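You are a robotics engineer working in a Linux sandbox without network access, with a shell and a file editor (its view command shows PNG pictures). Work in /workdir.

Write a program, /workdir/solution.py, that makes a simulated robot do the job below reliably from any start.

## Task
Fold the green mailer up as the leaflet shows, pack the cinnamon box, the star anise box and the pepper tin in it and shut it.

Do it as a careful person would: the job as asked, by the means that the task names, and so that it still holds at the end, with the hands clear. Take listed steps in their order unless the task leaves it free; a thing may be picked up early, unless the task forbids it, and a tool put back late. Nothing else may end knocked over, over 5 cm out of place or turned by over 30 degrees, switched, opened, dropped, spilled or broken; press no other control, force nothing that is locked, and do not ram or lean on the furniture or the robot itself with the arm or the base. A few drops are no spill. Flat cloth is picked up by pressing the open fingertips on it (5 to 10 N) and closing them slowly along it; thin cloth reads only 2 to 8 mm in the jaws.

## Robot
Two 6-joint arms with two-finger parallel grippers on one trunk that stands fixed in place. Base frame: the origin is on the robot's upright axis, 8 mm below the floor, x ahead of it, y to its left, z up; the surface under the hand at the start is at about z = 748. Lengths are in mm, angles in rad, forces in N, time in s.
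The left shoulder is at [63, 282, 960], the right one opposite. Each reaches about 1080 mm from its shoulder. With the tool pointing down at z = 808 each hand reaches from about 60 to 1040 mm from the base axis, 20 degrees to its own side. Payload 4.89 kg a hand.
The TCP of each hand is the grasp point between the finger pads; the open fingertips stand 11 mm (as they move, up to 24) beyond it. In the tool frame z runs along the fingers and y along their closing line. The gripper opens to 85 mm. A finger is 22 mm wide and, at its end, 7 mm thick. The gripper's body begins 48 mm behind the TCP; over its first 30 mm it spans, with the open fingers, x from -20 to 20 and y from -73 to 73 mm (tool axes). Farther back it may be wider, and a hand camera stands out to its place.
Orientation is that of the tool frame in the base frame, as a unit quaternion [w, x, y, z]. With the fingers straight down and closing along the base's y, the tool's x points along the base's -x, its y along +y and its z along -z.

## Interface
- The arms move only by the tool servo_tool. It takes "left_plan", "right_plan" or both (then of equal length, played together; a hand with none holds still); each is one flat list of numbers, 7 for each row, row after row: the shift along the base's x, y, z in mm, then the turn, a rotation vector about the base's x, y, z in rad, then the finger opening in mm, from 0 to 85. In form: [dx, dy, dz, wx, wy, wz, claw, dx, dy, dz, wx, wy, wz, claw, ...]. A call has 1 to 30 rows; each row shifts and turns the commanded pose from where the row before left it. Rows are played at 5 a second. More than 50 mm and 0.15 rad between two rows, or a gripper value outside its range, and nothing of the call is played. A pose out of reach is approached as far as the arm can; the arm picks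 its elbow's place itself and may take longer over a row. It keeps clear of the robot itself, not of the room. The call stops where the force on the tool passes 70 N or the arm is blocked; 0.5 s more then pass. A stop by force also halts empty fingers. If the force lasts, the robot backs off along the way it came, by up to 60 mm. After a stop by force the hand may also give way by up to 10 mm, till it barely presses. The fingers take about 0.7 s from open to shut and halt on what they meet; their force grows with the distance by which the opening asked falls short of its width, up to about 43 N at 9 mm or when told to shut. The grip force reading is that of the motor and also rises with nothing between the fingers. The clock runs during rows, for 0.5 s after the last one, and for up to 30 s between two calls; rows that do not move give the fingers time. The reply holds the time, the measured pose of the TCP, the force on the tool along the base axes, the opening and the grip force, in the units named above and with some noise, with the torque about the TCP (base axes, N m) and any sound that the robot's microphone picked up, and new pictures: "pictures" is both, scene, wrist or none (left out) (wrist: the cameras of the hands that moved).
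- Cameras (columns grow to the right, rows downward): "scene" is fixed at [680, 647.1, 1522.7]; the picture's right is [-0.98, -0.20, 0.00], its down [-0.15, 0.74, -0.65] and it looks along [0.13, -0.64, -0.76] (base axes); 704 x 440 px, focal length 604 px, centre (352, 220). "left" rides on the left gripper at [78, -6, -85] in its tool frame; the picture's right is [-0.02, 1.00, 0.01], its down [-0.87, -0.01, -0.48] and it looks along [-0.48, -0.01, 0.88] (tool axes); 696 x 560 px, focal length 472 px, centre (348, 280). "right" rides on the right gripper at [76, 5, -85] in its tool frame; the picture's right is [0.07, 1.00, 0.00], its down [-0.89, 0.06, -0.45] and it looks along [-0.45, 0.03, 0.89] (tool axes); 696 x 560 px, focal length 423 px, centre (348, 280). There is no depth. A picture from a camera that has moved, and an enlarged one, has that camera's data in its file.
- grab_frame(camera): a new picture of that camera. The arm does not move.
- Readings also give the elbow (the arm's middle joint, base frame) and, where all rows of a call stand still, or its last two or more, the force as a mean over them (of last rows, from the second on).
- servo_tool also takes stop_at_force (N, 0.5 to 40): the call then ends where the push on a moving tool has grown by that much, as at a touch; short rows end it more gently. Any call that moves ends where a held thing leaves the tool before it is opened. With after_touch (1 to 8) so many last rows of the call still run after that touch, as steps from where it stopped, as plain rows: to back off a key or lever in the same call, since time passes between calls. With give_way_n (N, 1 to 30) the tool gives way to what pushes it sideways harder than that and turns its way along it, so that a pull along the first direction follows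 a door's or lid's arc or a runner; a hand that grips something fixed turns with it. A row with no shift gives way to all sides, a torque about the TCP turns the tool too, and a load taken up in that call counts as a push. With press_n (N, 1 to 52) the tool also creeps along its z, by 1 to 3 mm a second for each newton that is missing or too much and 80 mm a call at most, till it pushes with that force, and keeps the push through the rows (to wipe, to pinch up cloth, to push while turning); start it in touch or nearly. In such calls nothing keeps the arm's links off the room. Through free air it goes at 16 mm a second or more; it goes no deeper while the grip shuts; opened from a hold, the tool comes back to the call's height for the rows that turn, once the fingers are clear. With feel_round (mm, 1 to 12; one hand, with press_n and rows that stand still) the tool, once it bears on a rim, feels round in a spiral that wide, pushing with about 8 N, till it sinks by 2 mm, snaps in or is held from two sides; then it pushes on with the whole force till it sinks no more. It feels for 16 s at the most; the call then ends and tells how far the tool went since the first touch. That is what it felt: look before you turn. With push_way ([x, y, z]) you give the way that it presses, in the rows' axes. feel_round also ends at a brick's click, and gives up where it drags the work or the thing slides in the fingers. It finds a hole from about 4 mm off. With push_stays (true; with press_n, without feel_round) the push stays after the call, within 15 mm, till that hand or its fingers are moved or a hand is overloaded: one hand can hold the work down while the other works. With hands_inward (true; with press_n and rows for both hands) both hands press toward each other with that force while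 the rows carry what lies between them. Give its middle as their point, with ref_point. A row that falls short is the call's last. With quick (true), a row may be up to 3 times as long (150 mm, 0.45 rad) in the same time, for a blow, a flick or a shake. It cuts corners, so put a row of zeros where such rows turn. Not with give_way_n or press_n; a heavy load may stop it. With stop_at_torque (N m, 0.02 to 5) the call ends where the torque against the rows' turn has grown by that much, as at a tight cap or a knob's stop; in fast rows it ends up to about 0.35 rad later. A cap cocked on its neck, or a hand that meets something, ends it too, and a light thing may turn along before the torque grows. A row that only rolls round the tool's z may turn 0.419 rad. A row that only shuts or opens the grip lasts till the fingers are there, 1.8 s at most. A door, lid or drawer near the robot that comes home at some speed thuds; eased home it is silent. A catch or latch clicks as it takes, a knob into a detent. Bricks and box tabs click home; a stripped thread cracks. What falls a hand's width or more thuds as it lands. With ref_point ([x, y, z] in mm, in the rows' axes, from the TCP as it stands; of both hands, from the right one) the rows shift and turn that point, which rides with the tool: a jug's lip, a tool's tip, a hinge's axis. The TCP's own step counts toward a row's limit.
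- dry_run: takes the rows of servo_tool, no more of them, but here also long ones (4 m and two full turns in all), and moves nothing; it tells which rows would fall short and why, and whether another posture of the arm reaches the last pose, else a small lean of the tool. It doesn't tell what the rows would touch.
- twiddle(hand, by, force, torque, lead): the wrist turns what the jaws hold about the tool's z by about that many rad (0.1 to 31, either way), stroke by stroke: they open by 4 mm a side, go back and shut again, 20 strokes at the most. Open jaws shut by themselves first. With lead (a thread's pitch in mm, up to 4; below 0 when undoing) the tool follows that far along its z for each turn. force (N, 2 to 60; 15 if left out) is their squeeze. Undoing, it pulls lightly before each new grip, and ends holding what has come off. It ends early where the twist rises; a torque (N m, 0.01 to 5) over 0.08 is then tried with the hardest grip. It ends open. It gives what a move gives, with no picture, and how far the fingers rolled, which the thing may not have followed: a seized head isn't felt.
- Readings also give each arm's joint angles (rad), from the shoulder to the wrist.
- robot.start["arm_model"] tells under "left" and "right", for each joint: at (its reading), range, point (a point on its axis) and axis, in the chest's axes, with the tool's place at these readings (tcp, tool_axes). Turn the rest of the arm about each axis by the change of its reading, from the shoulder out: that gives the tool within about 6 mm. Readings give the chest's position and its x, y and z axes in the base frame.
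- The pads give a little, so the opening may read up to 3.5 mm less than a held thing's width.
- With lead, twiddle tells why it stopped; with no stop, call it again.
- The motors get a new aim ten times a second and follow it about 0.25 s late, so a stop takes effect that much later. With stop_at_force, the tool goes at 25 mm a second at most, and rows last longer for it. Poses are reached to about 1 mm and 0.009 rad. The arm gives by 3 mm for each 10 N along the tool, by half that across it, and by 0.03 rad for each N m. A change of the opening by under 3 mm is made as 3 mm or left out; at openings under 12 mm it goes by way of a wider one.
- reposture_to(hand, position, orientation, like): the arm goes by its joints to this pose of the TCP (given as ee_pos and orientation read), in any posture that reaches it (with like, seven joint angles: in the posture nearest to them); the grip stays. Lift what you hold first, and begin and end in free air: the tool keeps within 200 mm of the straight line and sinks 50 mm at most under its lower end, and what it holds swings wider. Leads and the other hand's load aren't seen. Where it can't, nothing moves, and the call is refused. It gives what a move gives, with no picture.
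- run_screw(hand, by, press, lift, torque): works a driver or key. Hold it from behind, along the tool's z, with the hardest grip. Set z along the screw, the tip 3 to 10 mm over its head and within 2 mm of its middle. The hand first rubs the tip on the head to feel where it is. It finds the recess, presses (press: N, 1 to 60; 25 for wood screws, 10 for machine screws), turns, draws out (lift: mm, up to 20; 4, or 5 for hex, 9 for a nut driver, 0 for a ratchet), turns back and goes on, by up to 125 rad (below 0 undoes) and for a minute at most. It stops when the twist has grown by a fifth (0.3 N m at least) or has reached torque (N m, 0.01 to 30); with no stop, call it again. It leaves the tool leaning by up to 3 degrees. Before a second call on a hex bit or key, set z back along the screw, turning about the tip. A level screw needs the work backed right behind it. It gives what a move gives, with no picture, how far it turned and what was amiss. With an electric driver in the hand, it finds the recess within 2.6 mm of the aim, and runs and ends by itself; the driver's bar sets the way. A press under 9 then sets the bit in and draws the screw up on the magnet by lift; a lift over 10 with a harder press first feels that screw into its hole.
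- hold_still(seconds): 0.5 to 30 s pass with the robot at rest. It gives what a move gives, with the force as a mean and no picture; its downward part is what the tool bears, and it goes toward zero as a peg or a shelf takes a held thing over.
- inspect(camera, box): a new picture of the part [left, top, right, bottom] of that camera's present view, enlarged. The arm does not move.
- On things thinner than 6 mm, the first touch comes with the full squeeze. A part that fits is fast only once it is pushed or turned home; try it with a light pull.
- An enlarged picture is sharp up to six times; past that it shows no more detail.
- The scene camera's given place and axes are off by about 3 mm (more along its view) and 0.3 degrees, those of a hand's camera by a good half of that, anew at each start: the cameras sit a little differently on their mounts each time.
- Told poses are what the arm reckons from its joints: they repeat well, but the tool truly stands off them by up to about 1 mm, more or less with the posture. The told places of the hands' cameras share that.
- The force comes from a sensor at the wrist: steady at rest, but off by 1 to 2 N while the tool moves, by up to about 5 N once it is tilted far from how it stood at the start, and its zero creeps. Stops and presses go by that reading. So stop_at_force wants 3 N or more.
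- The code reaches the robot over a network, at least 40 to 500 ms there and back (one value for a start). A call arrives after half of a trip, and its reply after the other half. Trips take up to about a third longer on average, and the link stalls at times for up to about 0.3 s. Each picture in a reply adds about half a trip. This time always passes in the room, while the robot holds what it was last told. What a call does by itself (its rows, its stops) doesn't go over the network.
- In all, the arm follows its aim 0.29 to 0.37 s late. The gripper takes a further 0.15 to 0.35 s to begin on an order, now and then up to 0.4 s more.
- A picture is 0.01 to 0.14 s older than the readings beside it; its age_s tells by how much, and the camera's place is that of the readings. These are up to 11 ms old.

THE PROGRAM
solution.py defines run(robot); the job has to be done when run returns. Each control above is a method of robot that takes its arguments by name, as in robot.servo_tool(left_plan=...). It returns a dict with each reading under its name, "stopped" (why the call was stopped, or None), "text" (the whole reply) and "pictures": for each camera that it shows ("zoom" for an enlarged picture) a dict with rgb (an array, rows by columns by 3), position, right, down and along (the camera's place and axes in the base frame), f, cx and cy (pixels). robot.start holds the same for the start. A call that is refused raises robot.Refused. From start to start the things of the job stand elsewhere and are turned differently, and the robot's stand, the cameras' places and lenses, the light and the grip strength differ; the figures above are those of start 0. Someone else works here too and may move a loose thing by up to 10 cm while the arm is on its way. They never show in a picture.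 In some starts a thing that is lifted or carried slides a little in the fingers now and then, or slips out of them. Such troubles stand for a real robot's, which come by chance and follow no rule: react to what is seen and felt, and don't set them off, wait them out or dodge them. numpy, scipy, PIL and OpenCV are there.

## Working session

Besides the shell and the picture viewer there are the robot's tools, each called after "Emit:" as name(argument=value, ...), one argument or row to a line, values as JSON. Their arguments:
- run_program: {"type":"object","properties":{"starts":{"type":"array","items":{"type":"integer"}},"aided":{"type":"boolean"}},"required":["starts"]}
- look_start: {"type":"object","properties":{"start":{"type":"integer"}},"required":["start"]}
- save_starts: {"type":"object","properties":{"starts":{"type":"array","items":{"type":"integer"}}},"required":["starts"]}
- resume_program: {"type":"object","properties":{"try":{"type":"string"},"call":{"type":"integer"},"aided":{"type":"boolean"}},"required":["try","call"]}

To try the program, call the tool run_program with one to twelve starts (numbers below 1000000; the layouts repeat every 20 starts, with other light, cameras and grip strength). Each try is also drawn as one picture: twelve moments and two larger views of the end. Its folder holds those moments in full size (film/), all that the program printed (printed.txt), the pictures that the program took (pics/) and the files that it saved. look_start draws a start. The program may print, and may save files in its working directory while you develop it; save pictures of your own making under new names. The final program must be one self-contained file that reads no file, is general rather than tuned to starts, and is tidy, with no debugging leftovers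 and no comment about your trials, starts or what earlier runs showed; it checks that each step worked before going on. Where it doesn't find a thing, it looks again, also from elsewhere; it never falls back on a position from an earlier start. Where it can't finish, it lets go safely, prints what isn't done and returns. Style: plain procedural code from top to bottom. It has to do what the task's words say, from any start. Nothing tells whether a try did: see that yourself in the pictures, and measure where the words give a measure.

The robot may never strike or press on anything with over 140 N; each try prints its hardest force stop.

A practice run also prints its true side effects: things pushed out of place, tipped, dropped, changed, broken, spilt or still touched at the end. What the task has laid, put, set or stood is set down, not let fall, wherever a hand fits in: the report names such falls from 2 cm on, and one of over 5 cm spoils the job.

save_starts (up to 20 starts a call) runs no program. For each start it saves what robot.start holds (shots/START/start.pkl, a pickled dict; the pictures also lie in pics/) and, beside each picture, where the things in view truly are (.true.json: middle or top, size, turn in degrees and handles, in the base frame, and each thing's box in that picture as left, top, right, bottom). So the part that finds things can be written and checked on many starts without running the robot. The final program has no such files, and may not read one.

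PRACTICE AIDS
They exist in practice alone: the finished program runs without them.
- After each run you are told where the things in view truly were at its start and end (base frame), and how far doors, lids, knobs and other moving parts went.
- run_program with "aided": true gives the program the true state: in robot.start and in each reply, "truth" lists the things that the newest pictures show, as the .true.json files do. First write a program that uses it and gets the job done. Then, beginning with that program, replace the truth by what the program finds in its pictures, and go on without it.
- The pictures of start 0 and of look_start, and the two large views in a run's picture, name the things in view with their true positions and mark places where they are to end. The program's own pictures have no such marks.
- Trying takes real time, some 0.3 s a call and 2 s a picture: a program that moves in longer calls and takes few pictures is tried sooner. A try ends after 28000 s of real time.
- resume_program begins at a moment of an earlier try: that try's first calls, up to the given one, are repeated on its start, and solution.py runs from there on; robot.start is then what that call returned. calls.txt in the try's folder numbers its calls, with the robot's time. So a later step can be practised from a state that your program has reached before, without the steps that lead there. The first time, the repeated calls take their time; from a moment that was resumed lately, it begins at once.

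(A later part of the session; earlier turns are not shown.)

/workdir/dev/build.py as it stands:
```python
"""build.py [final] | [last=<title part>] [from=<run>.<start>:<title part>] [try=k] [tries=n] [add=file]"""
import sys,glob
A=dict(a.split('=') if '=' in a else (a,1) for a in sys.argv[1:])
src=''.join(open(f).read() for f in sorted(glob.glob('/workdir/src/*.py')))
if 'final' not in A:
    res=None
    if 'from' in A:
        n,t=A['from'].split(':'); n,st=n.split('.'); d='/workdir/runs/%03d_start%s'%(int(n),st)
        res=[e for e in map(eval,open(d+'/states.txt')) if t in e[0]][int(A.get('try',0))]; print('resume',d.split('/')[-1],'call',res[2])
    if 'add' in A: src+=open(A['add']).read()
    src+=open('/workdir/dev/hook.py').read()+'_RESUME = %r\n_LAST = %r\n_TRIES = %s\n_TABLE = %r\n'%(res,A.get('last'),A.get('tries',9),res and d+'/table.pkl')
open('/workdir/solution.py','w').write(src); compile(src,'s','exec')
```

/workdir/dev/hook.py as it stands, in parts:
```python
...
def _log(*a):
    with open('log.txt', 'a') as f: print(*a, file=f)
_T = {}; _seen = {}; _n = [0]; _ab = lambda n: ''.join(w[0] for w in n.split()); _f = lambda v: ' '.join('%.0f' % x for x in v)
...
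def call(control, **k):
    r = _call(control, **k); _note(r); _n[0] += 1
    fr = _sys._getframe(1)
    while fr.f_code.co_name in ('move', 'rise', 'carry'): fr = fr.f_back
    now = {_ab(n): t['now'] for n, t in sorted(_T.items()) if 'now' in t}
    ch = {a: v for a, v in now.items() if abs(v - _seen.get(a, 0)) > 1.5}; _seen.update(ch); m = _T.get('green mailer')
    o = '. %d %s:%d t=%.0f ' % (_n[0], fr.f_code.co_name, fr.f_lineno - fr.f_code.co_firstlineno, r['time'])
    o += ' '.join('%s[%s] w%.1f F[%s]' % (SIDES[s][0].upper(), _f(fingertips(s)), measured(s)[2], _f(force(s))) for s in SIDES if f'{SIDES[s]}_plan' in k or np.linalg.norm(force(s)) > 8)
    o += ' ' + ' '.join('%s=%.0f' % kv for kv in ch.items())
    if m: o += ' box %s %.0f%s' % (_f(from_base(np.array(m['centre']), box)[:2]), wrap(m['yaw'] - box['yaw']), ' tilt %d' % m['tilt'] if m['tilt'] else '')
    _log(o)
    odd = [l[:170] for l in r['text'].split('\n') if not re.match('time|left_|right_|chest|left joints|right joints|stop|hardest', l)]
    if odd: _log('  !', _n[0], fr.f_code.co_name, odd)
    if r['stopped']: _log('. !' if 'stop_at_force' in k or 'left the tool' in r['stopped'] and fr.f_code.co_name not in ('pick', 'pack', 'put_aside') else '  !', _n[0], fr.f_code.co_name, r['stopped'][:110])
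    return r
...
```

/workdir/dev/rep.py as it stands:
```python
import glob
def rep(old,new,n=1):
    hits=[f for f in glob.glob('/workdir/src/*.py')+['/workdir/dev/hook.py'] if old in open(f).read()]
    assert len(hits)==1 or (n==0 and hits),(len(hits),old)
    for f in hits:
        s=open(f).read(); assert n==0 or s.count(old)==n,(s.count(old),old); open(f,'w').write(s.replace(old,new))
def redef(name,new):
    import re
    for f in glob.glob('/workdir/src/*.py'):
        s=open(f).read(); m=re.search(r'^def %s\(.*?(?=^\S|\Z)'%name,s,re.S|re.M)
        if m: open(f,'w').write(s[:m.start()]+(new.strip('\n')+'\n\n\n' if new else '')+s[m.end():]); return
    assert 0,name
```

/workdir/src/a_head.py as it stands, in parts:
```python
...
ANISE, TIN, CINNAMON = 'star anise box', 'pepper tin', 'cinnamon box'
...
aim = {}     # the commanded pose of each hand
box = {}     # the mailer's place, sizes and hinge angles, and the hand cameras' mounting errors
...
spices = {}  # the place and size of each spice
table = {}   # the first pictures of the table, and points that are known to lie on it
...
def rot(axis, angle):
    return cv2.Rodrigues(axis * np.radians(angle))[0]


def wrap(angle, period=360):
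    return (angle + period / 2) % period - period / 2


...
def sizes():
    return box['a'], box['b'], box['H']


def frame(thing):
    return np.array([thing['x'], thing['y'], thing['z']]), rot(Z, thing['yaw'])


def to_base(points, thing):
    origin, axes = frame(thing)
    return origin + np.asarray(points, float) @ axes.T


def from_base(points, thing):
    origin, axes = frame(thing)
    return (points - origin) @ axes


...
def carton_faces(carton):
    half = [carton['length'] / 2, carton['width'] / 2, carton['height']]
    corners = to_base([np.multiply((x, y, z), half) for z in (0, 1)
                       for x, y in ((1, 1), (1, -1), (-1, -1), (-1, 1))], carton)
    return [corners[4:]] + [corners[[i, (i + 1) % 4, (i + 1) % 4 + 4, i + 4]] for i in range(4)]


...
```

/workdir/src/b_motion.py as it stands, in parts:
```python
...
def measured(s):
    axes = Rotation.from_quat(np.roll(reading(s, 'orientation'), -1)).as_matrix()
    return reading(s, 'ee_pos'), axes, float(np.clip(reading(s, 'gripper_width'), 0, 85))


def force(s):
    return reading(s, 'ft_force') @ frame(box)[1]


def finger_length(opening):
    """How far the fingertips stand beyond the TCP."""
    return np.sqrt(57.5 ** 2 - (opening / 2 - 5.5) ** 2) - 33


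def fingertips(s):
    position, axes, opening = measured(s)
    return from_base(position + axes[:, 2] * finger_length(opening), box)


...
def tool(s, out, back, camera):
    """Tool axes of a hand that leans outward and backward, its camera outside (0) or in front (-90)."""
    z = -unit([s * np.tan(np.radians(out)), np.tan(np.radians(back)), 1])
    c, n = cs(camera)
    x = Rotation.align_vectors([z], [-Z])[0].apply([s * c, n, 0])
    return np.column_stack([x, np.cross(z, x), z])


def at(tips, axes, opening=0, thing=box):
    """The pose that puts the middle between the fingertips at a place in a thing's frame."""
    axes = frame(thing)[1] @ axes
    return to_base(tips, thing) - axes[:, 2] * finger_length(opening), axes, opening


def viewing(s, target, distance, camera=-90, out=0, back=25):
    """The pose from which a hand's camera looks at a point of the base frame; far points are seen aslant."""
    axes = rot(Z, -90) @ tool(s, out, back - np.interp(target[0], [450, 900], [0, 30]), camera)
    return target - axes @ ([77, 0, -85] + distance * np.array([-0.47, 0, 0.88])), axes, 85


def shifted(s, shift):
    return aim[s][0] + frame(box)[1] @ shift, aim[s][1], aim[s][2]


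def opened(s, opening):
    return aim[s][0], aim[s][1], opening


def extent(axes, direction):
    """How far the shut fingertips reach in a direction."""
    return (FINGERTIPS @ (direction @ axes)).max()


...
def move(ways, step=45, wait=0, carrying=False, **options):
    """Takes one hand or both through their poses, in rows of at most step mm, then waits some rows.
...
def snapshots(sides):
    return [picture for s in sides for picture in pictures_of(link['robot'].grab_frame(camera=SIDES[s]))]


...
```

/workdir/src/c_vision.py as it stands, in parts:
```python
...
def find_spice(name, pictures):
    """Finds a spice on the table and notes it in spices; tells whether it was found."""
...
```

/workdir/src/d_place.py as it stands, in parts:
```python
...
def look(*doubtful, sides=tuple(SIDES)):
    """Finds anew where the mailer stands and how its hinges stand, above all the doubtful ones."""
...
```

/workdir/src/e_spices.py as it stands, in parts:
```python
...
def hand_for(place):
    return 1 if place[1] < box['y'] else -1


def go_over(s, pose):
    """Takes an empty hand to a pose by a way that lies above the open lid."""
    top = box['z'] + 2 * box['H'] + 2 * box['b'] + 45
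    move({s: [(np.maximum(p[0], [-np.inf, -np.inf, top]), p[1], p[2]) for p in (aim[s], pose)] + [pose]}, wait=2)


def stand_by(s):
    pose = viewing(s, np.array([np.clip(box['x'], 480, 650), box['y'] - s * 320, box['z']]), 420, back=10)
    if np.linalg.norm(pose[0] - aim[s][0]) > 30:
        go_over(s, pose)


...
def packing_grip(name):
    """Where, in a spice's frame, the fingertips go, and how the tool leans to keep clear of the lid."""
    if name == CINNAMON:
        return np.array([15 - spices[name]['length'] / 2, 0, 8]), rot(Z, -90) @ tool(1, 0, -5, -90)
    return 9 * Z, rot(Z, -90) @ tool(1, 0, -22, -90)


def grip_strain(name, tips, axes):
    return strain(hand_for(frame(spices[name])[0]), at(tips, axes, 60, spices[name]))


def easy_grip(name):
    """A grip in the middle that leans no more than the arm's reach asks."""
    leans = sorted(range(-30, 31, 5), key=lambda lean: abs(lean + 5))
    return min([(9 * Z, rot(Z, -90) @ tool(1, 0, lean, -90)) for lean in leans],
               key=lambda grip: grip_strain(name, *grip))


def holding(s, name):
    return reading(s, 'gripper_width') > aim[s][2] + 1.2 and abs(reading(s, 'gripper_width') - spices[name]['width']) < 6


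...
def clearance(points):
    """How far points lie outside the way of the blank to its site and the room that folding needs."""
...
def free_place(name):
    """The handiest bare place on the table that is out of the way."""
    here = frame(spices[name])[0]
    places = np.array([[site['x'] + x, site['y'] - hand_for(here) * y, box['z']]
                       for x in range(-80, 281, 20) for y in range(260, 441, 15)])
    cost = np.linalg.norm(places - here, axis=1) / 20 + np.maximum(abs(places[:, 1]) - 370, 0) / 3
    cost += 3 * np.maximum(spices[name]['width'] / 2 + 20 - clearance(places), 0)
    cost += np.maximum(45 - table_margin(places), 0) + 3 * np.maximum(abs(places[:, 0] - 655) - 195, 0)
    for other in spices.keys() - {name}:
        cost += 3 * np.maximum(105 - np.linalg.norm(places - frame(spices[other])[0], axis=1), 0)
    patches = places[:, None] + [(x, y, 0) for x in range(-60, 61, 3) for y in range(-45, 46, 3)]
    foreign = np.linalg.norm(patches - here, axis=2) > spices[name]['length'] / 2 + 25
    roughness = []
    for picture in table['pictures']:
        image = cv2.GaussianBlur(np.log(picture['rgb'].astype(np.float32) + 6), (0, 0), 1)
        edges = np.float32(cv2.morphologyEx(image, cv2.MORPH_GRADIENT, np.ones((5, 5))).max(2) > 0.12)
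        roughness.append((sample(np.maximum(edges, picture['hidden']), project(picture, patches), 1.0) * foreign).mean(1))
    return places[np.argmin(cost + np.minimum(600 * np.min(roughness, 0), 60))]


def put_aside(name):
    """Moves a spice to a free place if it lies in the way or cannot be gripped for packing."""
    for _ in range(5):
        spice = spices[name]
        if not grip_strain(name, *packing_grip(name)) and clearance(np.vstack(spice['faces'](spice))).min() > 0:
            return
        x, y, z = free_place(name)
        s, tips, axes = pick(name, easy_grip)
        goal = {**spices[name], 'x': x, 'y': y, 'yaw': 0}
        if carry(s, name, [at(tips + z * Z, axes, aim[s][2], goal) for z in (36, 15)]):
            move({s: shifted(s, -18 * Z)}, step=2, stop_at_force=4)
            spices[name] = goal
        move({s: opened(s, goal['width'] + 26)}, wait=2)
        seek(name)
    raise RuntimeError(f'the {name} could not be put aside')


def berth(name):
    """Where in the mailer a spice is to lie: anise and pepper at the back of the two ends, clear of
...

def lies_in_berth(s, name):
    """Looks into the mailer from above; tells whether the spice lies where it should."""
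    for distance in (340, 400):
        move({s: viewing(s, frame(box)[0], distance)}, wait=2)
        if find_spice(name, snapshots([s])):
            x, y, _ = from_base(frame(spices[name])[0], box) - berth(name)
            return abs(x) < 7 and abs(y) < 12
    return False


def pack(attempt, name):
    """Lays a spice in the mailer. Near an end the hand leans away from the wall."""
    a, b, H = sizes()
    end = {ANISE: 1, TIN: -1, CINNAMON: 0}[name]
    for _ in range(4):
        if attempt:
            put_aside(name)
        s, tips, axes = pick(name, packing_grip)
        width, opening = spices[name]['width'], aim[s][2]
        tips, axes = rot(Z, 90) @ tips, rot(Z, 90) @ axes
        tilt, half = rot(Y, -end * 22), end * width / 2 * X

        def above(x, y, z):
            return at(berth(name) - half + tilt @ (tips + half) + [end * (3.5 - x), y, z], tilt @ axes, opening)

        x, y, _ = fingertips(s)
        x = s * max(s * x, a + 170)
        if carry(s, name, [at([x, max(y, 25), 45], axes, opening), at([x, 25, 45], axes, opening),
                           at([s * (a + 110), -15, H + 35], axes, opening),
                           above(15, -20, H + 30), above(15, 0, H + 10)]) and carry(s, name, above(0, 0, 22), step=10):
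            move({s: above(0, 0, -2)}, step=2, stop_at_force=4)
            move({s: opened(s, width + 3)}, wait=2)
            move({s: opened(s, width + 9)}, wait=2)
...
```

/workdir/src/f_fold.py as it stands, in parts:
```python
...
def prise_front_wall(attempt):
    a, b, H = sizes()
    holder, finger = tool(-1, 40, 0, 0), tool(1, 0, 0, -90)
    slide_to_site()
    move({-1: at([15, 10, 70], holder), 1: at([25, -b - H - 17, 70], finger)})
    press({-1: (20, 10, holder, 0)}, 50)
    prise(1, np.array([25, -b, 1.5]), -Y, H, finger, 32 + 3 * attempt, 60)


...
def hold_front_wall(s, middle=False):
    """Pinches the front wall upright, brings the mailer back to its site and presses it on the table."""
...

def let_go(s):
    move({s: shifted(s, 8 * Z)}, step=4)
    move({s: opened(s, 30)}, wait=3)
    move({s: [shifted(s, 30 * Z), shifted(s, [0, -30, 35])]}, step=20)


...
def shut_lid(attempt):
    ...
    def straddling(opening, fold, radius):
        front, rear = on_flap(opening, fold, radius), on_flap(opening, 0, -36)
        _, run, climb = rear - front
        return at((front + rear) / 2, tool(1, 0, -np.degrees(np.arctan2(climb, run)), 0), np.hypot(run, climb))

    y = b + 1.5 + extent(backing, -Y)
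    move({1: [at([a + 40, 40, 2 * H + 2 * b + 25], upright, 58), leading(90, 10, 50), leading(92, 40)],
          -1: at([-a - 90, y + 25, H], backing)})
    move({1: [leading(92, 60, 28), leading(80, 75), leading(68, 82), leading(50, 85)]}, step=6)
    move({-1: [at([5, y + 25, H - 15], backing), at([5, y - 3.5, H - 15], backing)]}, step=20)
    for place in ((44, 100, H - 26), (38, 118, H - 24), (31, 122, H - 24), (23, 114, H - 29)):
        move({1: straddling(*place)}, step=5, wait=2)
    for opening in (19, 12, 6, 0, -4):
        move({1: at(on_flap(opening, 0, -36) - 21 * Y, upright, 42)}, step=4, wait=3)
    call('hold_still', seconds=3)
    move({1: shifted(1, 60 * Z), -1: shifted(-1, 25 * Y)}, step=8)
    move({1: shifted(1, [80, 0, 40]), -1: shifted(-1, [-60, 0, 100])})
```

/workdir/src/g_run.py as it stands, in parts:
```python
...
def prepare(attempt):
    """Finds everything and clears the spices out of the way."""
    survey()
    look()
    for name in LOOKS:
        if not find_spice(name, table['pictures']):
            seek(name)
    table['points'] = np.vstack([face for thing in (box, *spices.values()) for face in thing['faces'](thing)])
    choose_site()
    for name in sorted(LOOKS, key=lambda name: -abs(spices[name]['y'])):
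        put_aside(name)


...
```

```bash
cd /workdir && grep -h "fold_flap:13" runs/04[78]*/log.txt runs/050*/log.txt | sed 's/.*R\[[^F]*F\(\[[^]]*\]\) L.*/\1/' | tr '\n' ' '; python3 - <<'E'
import sys; sys.path.insert(0,'dev')
from rep import *
rep('''    for place in ((44, 100, H - 26), (38, 118, H - 24), (31, 122, H - 24), (23, 114, H - 29)):
        move({1: straddling(*place)}, step=5, wait=2)
    for opening in (19, 12, 6, 0, -4):''','''    tucked = np.degrees(np.arcsin((H - 25) / (2 * b - 3.5)))
    for opening, fold, below in ((44, 100, 26), (38, 118, 24), (31, 122, 24), (24, 115, 28), (tucked, tucked + 93, 32)):
        move({1: straddling(opening, fold, H - below)}, step=5, wait=2)
    for opening in (13, 6, 0, -4):''')
rep("32 + 3 * attempt, 60)","34 + 3 * attempt, 60)")
open('dev/x1.py','w').write('''
def pack(attempt, name):
    look()
    for name,s,N,w,turn,d in ((TIN,-1,4,0,0,[0,25,0]),(TIN,-1,4,0,0,[15,-30,0]),(ANISE,1,4,14,20,[-12,-25,0]),(ANISE,1,7,14,-20,[12,15,0])):
        stand_by(-s); go_over(s, viewing(s, frame(box)[0], 340)); ok=find_spice(name, snapshots([s]))
        p=from_base(frame(spices[name])[0],box); axes=tool(s,0,-15,-90); top=21+extent(axes,-Z)
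        move({s:[at(p+(top+70)*Z,axes,w),at(p+(top+25)*Z,axes,w)]},wait=3)
        move({s:at(p+(top-6)*Z,axes,w)},step=2,stop_at_force=3)
        move({s:shifted(s,-N/3*Z)},step=2,wait=3)
        t0=dict(_T[name]); m0=dict(_T['green mailer']); f=force(s)
        move({s:at(from_base(aim[s][0]+aim[s][1][:,2]*finger_length(w),box)+d,rot(Z,turn)@axes,w)},step=3,wait=3)
        _log('TEST',name,ok,_f(p),_f(fingertips(s)),f,force(s),'want',d,turn,'item',_f(np.subtract(_T[name]['centre'],t0['centre'])@frame(box)[1]),_T[name]['yaw']-t0['yaw'],'box',_f(np.subtract(_T['green mailer']['centre'],m0['centre'])@frame(box)[1]),_T['green mailer']['yaw']-m0['yaw'])
        look()
    raise SystemExit
''')
E
python3 dev/build.py "from=50.114:pack the pepper" add=dev/x1.py
```

```text
[-1 -8 29] [-2 -16 44] [0 -8 23] [-2 -6 34] [1 -9 26] [-0 -19 40] [-1 -11 27] [-2 -6 27] [1 -16 37] [-5 -12 34] [-6 -13 44] [-4 -11 34] [-2 -8 37] [-5 -9 21] [1 -16 33] resume 050_start114 call 342
```

Emit:
resume_program(
  try="050_start114",
  call=364,
  aided=true,
)

```text
start 114: the program ran to its end; ended at 931 s after 48 calls; force stops 0; side effects: none; picture: runs/051_start114/film.png
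truly, at the start (base frame, mm): green mailer middle [662.0, 26.0, 732.0], turned -88.0 degrees; cinnamon box middle [748.0, -293.0, 740.0], turned 147.0 degrees; green mailer inside top [667.0, 26.0, 733.0], turned -88.0 degrees; star anise box middle [857.0, 236.0, 739.0], turned -5.0 degrees; pepper tin middle [625.0, 286.0, 739.0], turned 14.0 degrees; green mailer right inner wall middle [668.0, -168.0, 732.0], turned to -0.0 degrees (shut 90.0, open 0.0); green mailer right wall top middle [667.0, -134.0, 732.0], turned to -0.0 degrees (shut 90.0, open 0.0); green mailer left inner wall middle [656.0, 220.0, 732.0], turned to -0.0 degrees (shut 90.0, open 0.0); green mailer right front ear middle [582.0, -92.0, 732.0], turned to -0.0 degrees (shut 90.0, open 0.0); green mailer right outer wall middle [666.0, -100.0, 732.0], turned to -0.0 degrees (shut 90.0, open 0.0); green mailer left wall top middle [657.0, 187.0, 732.0], turned to -0.0 degrees (shut 90.0, open 0.0); green mailer left outer wall middle [658.0, 153.0, 732.0], turned to -0.0 degrees (shut 90.0, open 0.0); green mailer left front ear middle [575.0, 139.0, 732.0], turned to -0.0 degrees (shut 90.0, open 0.0); green mailer right back ear middle [749.0, -87.0, 732.0], turned to 0.0 degrees (shut 90.0, open 0.0); green mailer left back ear middle [742.0, 144.0, 732.0], turned to 0.0 degrees (shut 90.0, open 0.0); green mailer front wall middle [578.0, 24.0, 732.0], turned to 0.0 degrees (shut 90.0, open 0.0)
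truly, at the end (base frame, mm): green mailer middle [664.0, 18.0, 732.0], turned -92.0 degrees; cinnamon box middle [818.0, -300.0, 740.0], turned 180.0 degrees; green mailer inside top [668.0, 17.0, 733.0], turned -92.0 degrees; star anise box middle [681.0, -26.0, 742.0], turned 2.0 degrees; pepper tin middle [660.0, 52.0, 742.0], turned 6.0 degrees; green mailer right lid wing middle [716.0, -91.0, 846.0], turned to 1.3 degrees (shut 90.0, open 0.0); green mailer left lid wing middle [722.0, 123.0, 846.0], turned to 0.6 degrees (shut 90.0, open 0.0); green mailer right wall top middle [661.0, -75.0, 793.0], turned to 94.4 degrees (shut 90.0, open 0.0); green mailer left wall top middle [666.0, 110.0, 793.0], turned to 93.3 degrees (shut 90.0, open 0.0); green mailer tuck flap middle [721.0, 16.0, 926.0], turned to -0.0 degrees (shut 90.0, open 0.0); green mailer left front ear middle [636.0, 111.0, 761.0], turned to 89.5 degrees (shut 90.0, open 0.0); green mailer right outer wall middle [661.0, -78.0, 763.0], turned to 89.6 degrees (shut 90.0, open 0.0); green mailer right inner wall middle [661.0, -71.0, 763.0], turned to 84.9 degrees (shut 90.0, open 0.0); green mailer left outer wall middle [666.0, 113.0, 763.0], turned to 89.6 degrees (shut 90.0, open 0.0); green mailer left inner wall middle [666.0, 106.0, 763.0], turned to 86.0 degrees (shut 90.0, open 0.0); green mailer lid middle [719.0, 16.0, 846.0], turned to -1.3 degrees (shut 90.0, open 0.0)
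truly, parts that move: green mailer right inner wall turns from 90 (shut) to 0 (open) degrees: -0 at the start, -0 to 102.4 on the way, 84.9 at the end; green mailer right wall top turns from 90 (shut) to 0 (open) degrees: -0 at the start, -0 to 98.3 on the way, 94.4 at the end; green mailer left inner wall turns from 90 (shut) to 0 (open) degrees: -0 at the start, -0 to 109.6 on the way, 86 at the end; green mailer right front ear turns from 90 (shut) to 0 (open) degrees: -0 at the start, -12.5 to 172 on the way, 89.5 at the end; green mailer right outer wall turns from 90 (shut) to 0 (open) degrees: -0 at the start, -0.1 to 90.7 on the way, 89.6 at the end; green mailer left wall top turns from 90 (shut) to 0 (open) degrees: -0 at the start, -0.4 to 97.9 on the way, 93.3 at the end; green mailer left outer wall turns from 90 (shut) to 0 (open) degrees: -0 at the start, -0 to 90.9 on the way, 89.6 at the end; green mailer left front ear turns from 90 (shut) to 0 (open) degrees: -0 at the start, -12.5 to 172 on the way, 89.5 at the end
```

```bash
cd /workdir && grep "TEST\|CRASH\|EXC" runs/051_start114/log.txt; grep "pack:[6789]" runs/051_start114/log.txt | cut -c1-100
```

```text
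TEST pepper tin True -47 -5 0 -47 20 24 [-0.1 -0.3  3.8] [-0.4 -1.6  3.4] want [0, 25, 0] 0 item 1 25 0 0.0 box 0 0 0 0.0
TEST pepper tin True -47 20 0 -31 -9 24 [ 0.2 -0.2  3.7] [0.5 0.4 3. ] want [15, -30, 0] 0 item 12 -25 0 1.0 box 0 0 0 0.0
TEST star anise box True 45 22 0 33 -2 24 [-0.   1.2  3.9] [0.5 2.3 4.2] want [-12, -25, 0] 20 item -4 -9 0 4.0 box -2 -7 0 0.0
TEST star anise box True 43 20 0 55 35 24 [0.3 0.5 5.5] [-0.4 -1.4  7.3] want [12, 15, 0] -20 item 3 8 0 -1.0 box 2 10 0 -1.0
. 351 pack:6 t=851 L[-47 -5 24] w0.0 F[0 -0 2]  box -0 -0 0
. 352 pack:7 t=853 L[-47 -5 24] w0.0 F[-0 -0 4]  box -0 -0 0
. 353 pack:9 t=856 L[-47 20 24] w0.0 F[-0 -2 3] rbe=90 box -0 -0 0
. 362 pack:6 t=874 L[-46 21 24] w0.0 F[0 -0 1]  box 0 -0 0
. 363 pack:7 t=876 L[-46 21 24] w0.0 F[0 -0 4]  box 0 -0 0
. 364 pack:9 t=879 L[-31 -9 24] w0.0 F[0 0 3]  box 0 -0 0
. 373 pack:6 t=898 R[45 23 24] w13.9 F[-0 1 1]  box 0 -0 0
. 374 pack:7 t=899 R[45 23 24] w13.9 F[-0 1 4]  box 0 -0 0
. 375 pack:9 t=902 R[33 -2 24] w13.9 F[0 2 4]  box -2 -7 0
. 384 pack:6 t=920 R[44 20 24] w13.9 F[-0 1 2]  box -0 -1 -0
. 385 pack:7 t=922 R[44 20 24] w13.9 F[0 1 6]  box -0 -1 -0
. 386 pack:9 t=925 R[55 35 24] w13.9 F[-0 -1 7]  box 2 9 -1
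```

```bash
cd /workdir
python3 - <<'E'
import sys; sys.path.insert(0,'dev')
from rep import *
redef('seek','''
def place_of(name):
    return frame(spices[name])[0]


def inside(name):
    return all(abs(from_base(place_of(name), box)[:2]) < [box['a'], box['b']])


def look_for(name, place, distance):
    s = hand_for(place)
    stand_by(-s)
    go_over(s, viewing(s, place, distance))
    return find_spice(name, snapshots([s]))


def seek(name):
    """Looks for a spice where it was last, then all over the table; tells whether it was found."""
    places = [place_of(name)] if name in spices else []
    places += [[np.clip(box['x'] + x, 400, 800), y, box['z']] for y in (-380, -150, 380, 150) for x in (0, 200)]
    return any(look_for(name, np.clip(place, [330, -450, 0], [860, 450, np.inf]), 430) for place in places)


def locate(name):
    """Takes a close look at a spice, wherever it has got to; gives the side of the hand above it.
    One that went into the mailer and is seen nowhere else may lie askew there."""
    for _ in range(4):
        place = place_of(name)
        by_the_lid = abs(from_base(place, box)[0]) < box['a'] + 120
        if look_for(name, place, 350 if by_the_lid else 280):
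            if np.linalg.norm(place_of(name) - place) < 40:
                return hand_for(place)
        elif not seek(name):
            break
    if not inside(name):
        raise RuntimeError(f'the {name} was not found')
    return hand_for(place_of(name))
''')
rep('''        if not find_spice(name, table['pictures']):
            seek(name)
''','''        if not find_spice(name, table['pictures']) and not seek(name):
            raise RuntimeError(f'the {name} was not found')
''')
redef('pick','''
def pick(s, name, tips, lean):
    """Picks a spice up from the table, unless it is moved meanwhile; tells whether the hand holds it."""
    spice = spices[name]
    position, axes, width = at(tips, lean, spice['width'], spice)
    move({s: [(position + z * Z, axes, width + 26) for z in (110, 40)]}, wait=2)
    if find_spice(name, snapshots([s])) and np.linalg.norm(place_of(name) - frame(spice)[0]) > 6:
        return False
    spices[name] = spice
    if move({s: (position, axes, width + 26)}, step=5, stop_at_force=6):
        move({s: opened(s, width - 4)}, wait=4)
        if holding(s, name) and carry(s, name, shifted(s, 36 * Z), step=12):
            spice['width'] = measured(s)[2]
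            return True
    move({s: opened(s, width + 26)}, wait=2)
    return False
''')
redef('put_aside','''
def put_aside(name):
    """Moves a spice to a free place if it lies in the way or cannot be gripped for packing."""
    for _ in range(8):
        spice = spices[name]
        if not grip_strain(name, *packing_grip(name)) and clearance(np.vstack(spice['faces'](spice))).min() > 0:
            return
        s = locate(name)
        x, y, _ = free_place(name)
        goal, (tips, axes) = {**spices[name], 'x': x, 'y': y, 'yaw': 0}, easy_grip(name)
        if pick(s, name, tips, axes) and carry(s, name, [at(tips + z * Z, axes, aim[s][2], goal) for z in (36, 15)]):
            move({s: shifted(s, -18 * Z)}, step=2, stop_at_force=4)
            move({s: opened(s, goal['width'] + 26)}, wait=2)
            spices[name] = goal
        locate(name)
    raise RuntimeError(f'the {name} could not be put aside')
''')
redef('lies_in_berth','''
def lay_in(s, name):
    """Picks a spice up and lays it in its berth. Near an end of the mailer the hand leans away from the wall."""
    a, b, H = sizes()
    tips, axes = packing_grip(name)
    if not pick(s, name, tips, axes):
        return
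    end, width, opening = {ANISE: 1, TIN: -1, CINNAMON: 0}[name], spices[name]['width'], aim[s][2]
    tips, axes, tilt, half = rot(Z, 90) @ tips, rot(Z, 90) @ axes, rot(Y, -end * 22), end * width / 2 * X

    def above(x, y, z):
        return at(berth(name) - half + tilt @ (tips + half) + [end * (3.5 - x), y, z], tilt @ axes, opening)

    x, y, _ = fingertips(s)
    x = s * max(s * x, a + 170)
    way = [at(place, axes, opening) for place in ([x, max(y, 25), 45], [x, 25, 45], [s * (a + 110), -15, H + 35])]
    if carry(s, name, way + [above(15, -20, H + 30), above(15, 0, H + 10)]) and carry(s, name, above(0, 0, 22), step=10):
        move({s: above(0, 0, -2)}, step=2, stop_at_force=4)
        move({s: opened(s, width + 3)}, wait=2)
        move({s: opened(s, width + 9)}, wait=2)
        move({s: shifted(s, -70 * (tilt @ axes)[:, 2])}, step=8)
        spices[name]['x'], spices[name]['y'], _ = to_base(berth(name), box)
    else:
        look()


def nudge(s, name):
    """Brings a spice in the mailer nearer to its berth: a carton is pushed, the tin is drawn by its top."""
    a, b, H = sizes()

    def finger(place, z):
        x, y = np.clip(place[:2], [24 - a, 16 - b], [a - 24, b - 16])
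        axes = tool(1, -x / 4, -(y + 30) / 3.5, -90)
        return at([x, y, z + extent(axes, -Z)], axes)

    start, goal = from_base(place_of(name), box), berth(name)
    if name != TIN:
        way = np.sign(goal - start) * (X if abs(goal[0] - start[0]) > 5 else Y)
        rear = ((start - from_base(np.vstack(carton_faces(spices[name])), box)) @ way).max() + 12
        start, goal = start - (rear + 3) * way, start + ((goal - start) @ way - rear) * way
    go_over(s, finger(start, H + 25))
    move({s: finger(start, 7)}, step=4, stop_at_force=3)
    z = fingertips(s)[2] - extent(aim[s][1], -Z) + (-2 if name == TIN else 2)
    move({s: [finger(start, z), finger(goal, z)]}, step=3, stop_at_force=12)


def draw_away(s, distance):
    """Draws the mailer away from one side, where a spice lies too near to it for the hand."""
    look()
    hold_front_wall(-s)
    move({-s: [shifted(-s, 9 * Z), shifted(-s, [-s * distance, 0, 9])]}, step=6)
    let_go(-s, 0)
    look()
''')
redef('pack','''
def pack(attempt, name):
    """Gets a spice into its berth, wherever it falls or is moved on the way."""
    nudges = 0
    for _ in range(10):
        s = locate(name)
        place = from_base(place_of(name), box)
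        if inside(name):
            if all(abs(place - berth(name))[:2] < [6, 8]) or nudges == 3:
                return
            nudge(s, name)
            nudges += 1
        elif abs(place[0]) < box['a'] + 68:
            draw_away(s, box['a'] + 80 - abs(place[0]))
        elif grip_strain(name, *packing_grip(name)):
            put_aside(name)
        else:
            lay_in(s, name)
    raise RuntimeError(f'the {name} kept getting away')
''')
rep('''def let_go(s):
    move({s: shifted(s, 8 * Z)}, step=4)''','''def let_go(s, pressed=8):
    move({s: shifted(s, pressed * Z)}, step=4)''')
rep("hand_for(frame(spices[name])[0]), at(","hand_for(place_of(name)), at(")
rep("here = frame(spices[name])[0]","here = place_of(name)")
rep("frame(spices[other])[0]","place_of(other)")
rep("('pick', 'pack', 'put_aside')","('pick', 'lay_in', 'put_aside')")
open('dev/x2.py','w').write('''
_DROPS = %s
_carry = carry
def carry(s, name, way, step=30):
    if isinstance(way, list) and len(way) == 5 and _DROPS.get(name):
        x = s * (box['a'] + _DROPS[name].pop(0)); P = [from_base(p[0] + p[1][:, 2] * 22, box)[0] for p in way[2:4]]; t = (x - P[0]) / (P[1] - P[0])
        R = Rotation.from_rotvec(t * Rotation.from_matrix(way[3][1] @ way[2][1].T).as_rotvec()).as_matrix() @ way[2][1]
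        if _carry(s, name, way[:3] + [(way[2][0] + t * (way[3][0] - way[2][0]), R, way[2][2])]):
            w = aim[s][2]; move({s: opened(s, w + 12)}, wait=5); move({s: opened(s, w)}, wait=3); T = _T[name]
            _log('  DROP', name, 'at', _f(fingertips(s)), 'lies', _f(from_base(np.array(T['centre']), box)), 'yaw', _f([wrap(T['yaw'] - box['yaw'] - 90, 180)]), 'tilt', T['tilt'])
            spices[name]['x'], spices[name]['y'], _ = measured(s)[0]
        return False
    return _carry(s, name, way, step)
def _told(f):
    def g(s, *a):
        _log('  ' + f.__name__, _n[0], s, *([a[0][:4], _f(from_base(place_of(a[0]), box)[:2]), _f([spices[a[0]][k] for k in ('length', 'width', 'height')]), 'true', _f(from_base(np.array(_T[a[0]]['centre']), box)), _T[a[0]]['tilt']] if a[0] in spices else a)); return f(s, *a)
    return g
nudge, draw_away, lay_in = map(_told, (nudge, draw_away, lay_in))
''')
open('dev/drop.sh','w').write('''cd /workdir; python3 -c "open('/tmp/x2.py','w').write(open('dev/x2.py').read()%'{ANISE:[$2],TIN:[$3],CINNAMON:[$4]}')"; python3 dev/build.py "from=$1:pack the star" add=/tmp/x2.py "last=${5:-shut}" tries=1\n''')
E
sh dev/drop.sh 50.114 "8,-120" "8,-15" "-40"
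```

```text
resume 050_start114 call 322
```

Emit:
resume_program(
  try="050_start114",
  call=322,
  aided=true,
)

```text
start 114: the program ran to its end; ended at 1214 s after 262 calls; force stops 0; side effects: star anise box was dropped, not set down; pepper tin was dropped, not set down; star anise box was let fall 9 cm into its place; pepper tin was let fall 9 cm into its place; picture: runs/052_start114/film.png
truly, at the start (base frame, mm): green mailer middle [662.0, 26.0, 732.0], turned -88.0 degrees; cinnamon box middle [748.0, -293.0, 740.0], turned 147.0 degrees; green mailer inside top [667.0, 26.0, 733.0], turned -88.0 degrees; star anise box middle [857.0, 236.0, 739.0], turned -5.0 degrees; pepper tin middle [625.0, 286.0, 739.0], turned 14.0 degrees; green mailer right inner wall middle [668.0, -168.0, 732.0], turned to -0.0 degrees (shut 90.0, open 0.0); green mailer right wall top middle [667.0, -134.0, 732.0], turned to -0.0 degrees (shut 90.0, open 0.0); green mailer left inner wall middle [656.0, 220.0, 732.0], turned to -0.0 degrees (shut 90.0, open 0.0); green mailer right front ear middle [582.0, -92.0, 732.0], turned to -0.0 degrees (shut 90.0, open 0.0); green mailer right outer wall middle [666.0, -100.0, 732.0], turned to -0.0 degrees (shut 90.0, open 0.0); green mailer left wall top middle [657.0, 187.0, 732.0], turned to -0.0 degrees (shut 90.0, open 0.0); green mailer left outer wall middle [658.0, 153.0, 732.0], turned to -0.0 degrees (shut 90.0, open 0.0); green mailer left front ear middle [575.0, 139.0, 732.0], turned to -0.0 degrees (shut 90.0, open 0.0); green mailer right back ear middle [749.0, -87.0, 732.0], turned to 0.0 degrees (shut 90.0, open 0.0); green mailer left back ear middle [742.0, 144.0, 732.0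], turned to 0.0 degrees (shut 90.0, open 0.0); green mailer front wall middle [578.0, 24.0, 732.0], turned to 0.0 degrees (shut 90.0, open 0.0)
truly, at the end (base frame, mm): green mailer middle [655.0, 2.0, 732.0], turned -90.0 degrees; cinnamon box middle [818.0, -300.0, 740.0], turned 180.0 degrees; green mailer inside top [660.0, 2.0, 733.0], turned -90.0 degrees; star anise box middle [677.0, -42.0, 742.0], turned -1.0 degrees; pepper tin middle [663.0, 139.0, 739.0], turned -8.0 degrees; green mailer right lid wing middle [707.0, -105.0, 846.0], turned to 1.3 degrees (shut 90.0, open 0.0); green mailer left lid wing middle [709.0, 108.0, 846.0], turned to 0.6 degrees (shut 90.0, open 0.0); green mailer right wall top middle [655.0, -91.0, 793.0], turned to 94.3 degrees (shut 90.0, open 0.0); green mailer left wall top middle [656.0, 94.0, 793.0], turned to 93.2 degrees (shut 90.0, open 0.0); green mailer tuck flap middle [707.0, 1.0, 926.0], turned to -0.0 degrees (shut 90.0, open 0.0); green mailer left front ear middle [625.0, 94.0, 761.0], turned to 89.5 degrees (shut 90.0, open 0.0); green mailer right outer wall middle [655.0, -94.0, 763.0], turned to 89.6 degrees (shut 90.0, open 0.0); green mailer left outer wall middle [656.0, 97.0, 763.0], turned to 89.6 degrees (shut 90.0, open 0.0); green mailer right inner wall middle [655.0, -87.0, 763.0], turned to 85.0 degrees (shut 90.0, open 0.0); green mailer left inner wall middle [656.0, 90.0, 763.0], turned to 86.1 degrees (shut 90.0, open 0.0); green mailer lid middle [708.0, 1.0, 846.0], turned to 0.5 degrees (shut 90.0, open 0.0)
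truly, parts that move: green mailer right inner wall turns from 90 (shut) to 0 (open) degrees: -0 at the start, -0 to 102.4 on the way, 85 at the end; green mailer right wall top turns from 90 (shut) to 0 (open) degrees: -0 at the start, -0 to 98.3 on the way, 94.3 at the end; green mailer left inner wall turns from 90 (shut) to 0 (open) degrees: -0 at the start, -0 to 109.6 on the way, 86.1 at the end; green mailer right front ear turns from 90 (shut) to 0 (open) degrees: -0 at the start, -12.5 to 172 on the way, 89.5 at the end; green mailer right outer wall turns from 90 (shut) to 0 (open) degrees: -0 at the start, -0.1 to 90.7 on the way, 89.6 at the end; green mailer left wall top turns from 90 (shut) to 0 (open) degrees: -0 at the start, -0.4 to 97.9 on the way, 93.2 at the end; green mailer left outer wall turns from 90 (shut) to 0 (open) degrees: -0 at the start, -0 to 90.9 on the way, 89.6 at the end; green mailer left front ear turns from 90 (shut) to 0 (open) degrees: -0 at the start, -12.5 to 172 on the way, 89.5 at the end
Trouble in trying to pack the pepper tin: the pepper tin kept getting away
```

```bash
cd /workdir && grep -v '^\. ' $(ls -d runs/*|tail -1)/log.txt | grep -v MOVED | cut -c1-170
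```

```text
  lay_in 325 -1 star -298 170 51 40 18 true -298 170 10 0
  DROP star anise box at -104 -8 101 lies -136 -5 10 yaw -22 tilt 180
  draw_away 340 -1 39.26852130493833
  lay_in 358 -1 star -176 -6 51 40 18 true -176 -7 10 180
  DROP star anise box at 25 2 110 lies 29 1 13 yaw 7 tilt 180
  nudge 373 1 star 28 2 50 40 18 true 29 1 13 180
  nudge 378 1 star 43 1 50 41 18 true 43 -0 13 180
  nudge 383 1 star 43 1 50 41 18 true 43 -0 13 180
pack star @322 bw=90 fw=90 lbe=90 lfe=90 liw=86 low=90 lwt=93 rfe=90 riw=85 row=90 rwt=94 rbe=90 | lies 44 21 10 yaw 0 tilt 180 aim 45 21
  lay_in 395 -1 pepp -394 25 46 43 18 true -394 26 10 0
  DROP pepper tin at -104 -3 105 lies -157 -2 10 yaw -4 tilt 180
  draw_away 412 -1 18.291637491154574
  draw_away 431 -1 38.43045240262873
  draw_away 450 -1 18.550008852368535
  draw_away 469 -1 39.15144102861029
  draw_away 488 -1 17.973874386373666
  draw_away 507 -1 39.135764807343776
  draw_away 526 -1 17.00420276740371
  draw_away 545 -1 39.449886679866864
  draw_away 564 -1 17.822021972050635
  EXC RuntimeError('the pepper tin kept getting away') pack:909
pack pepp @392  | lies -137 8 7 yaw -0 tilt 180 aim -48 27
end t=1213
```

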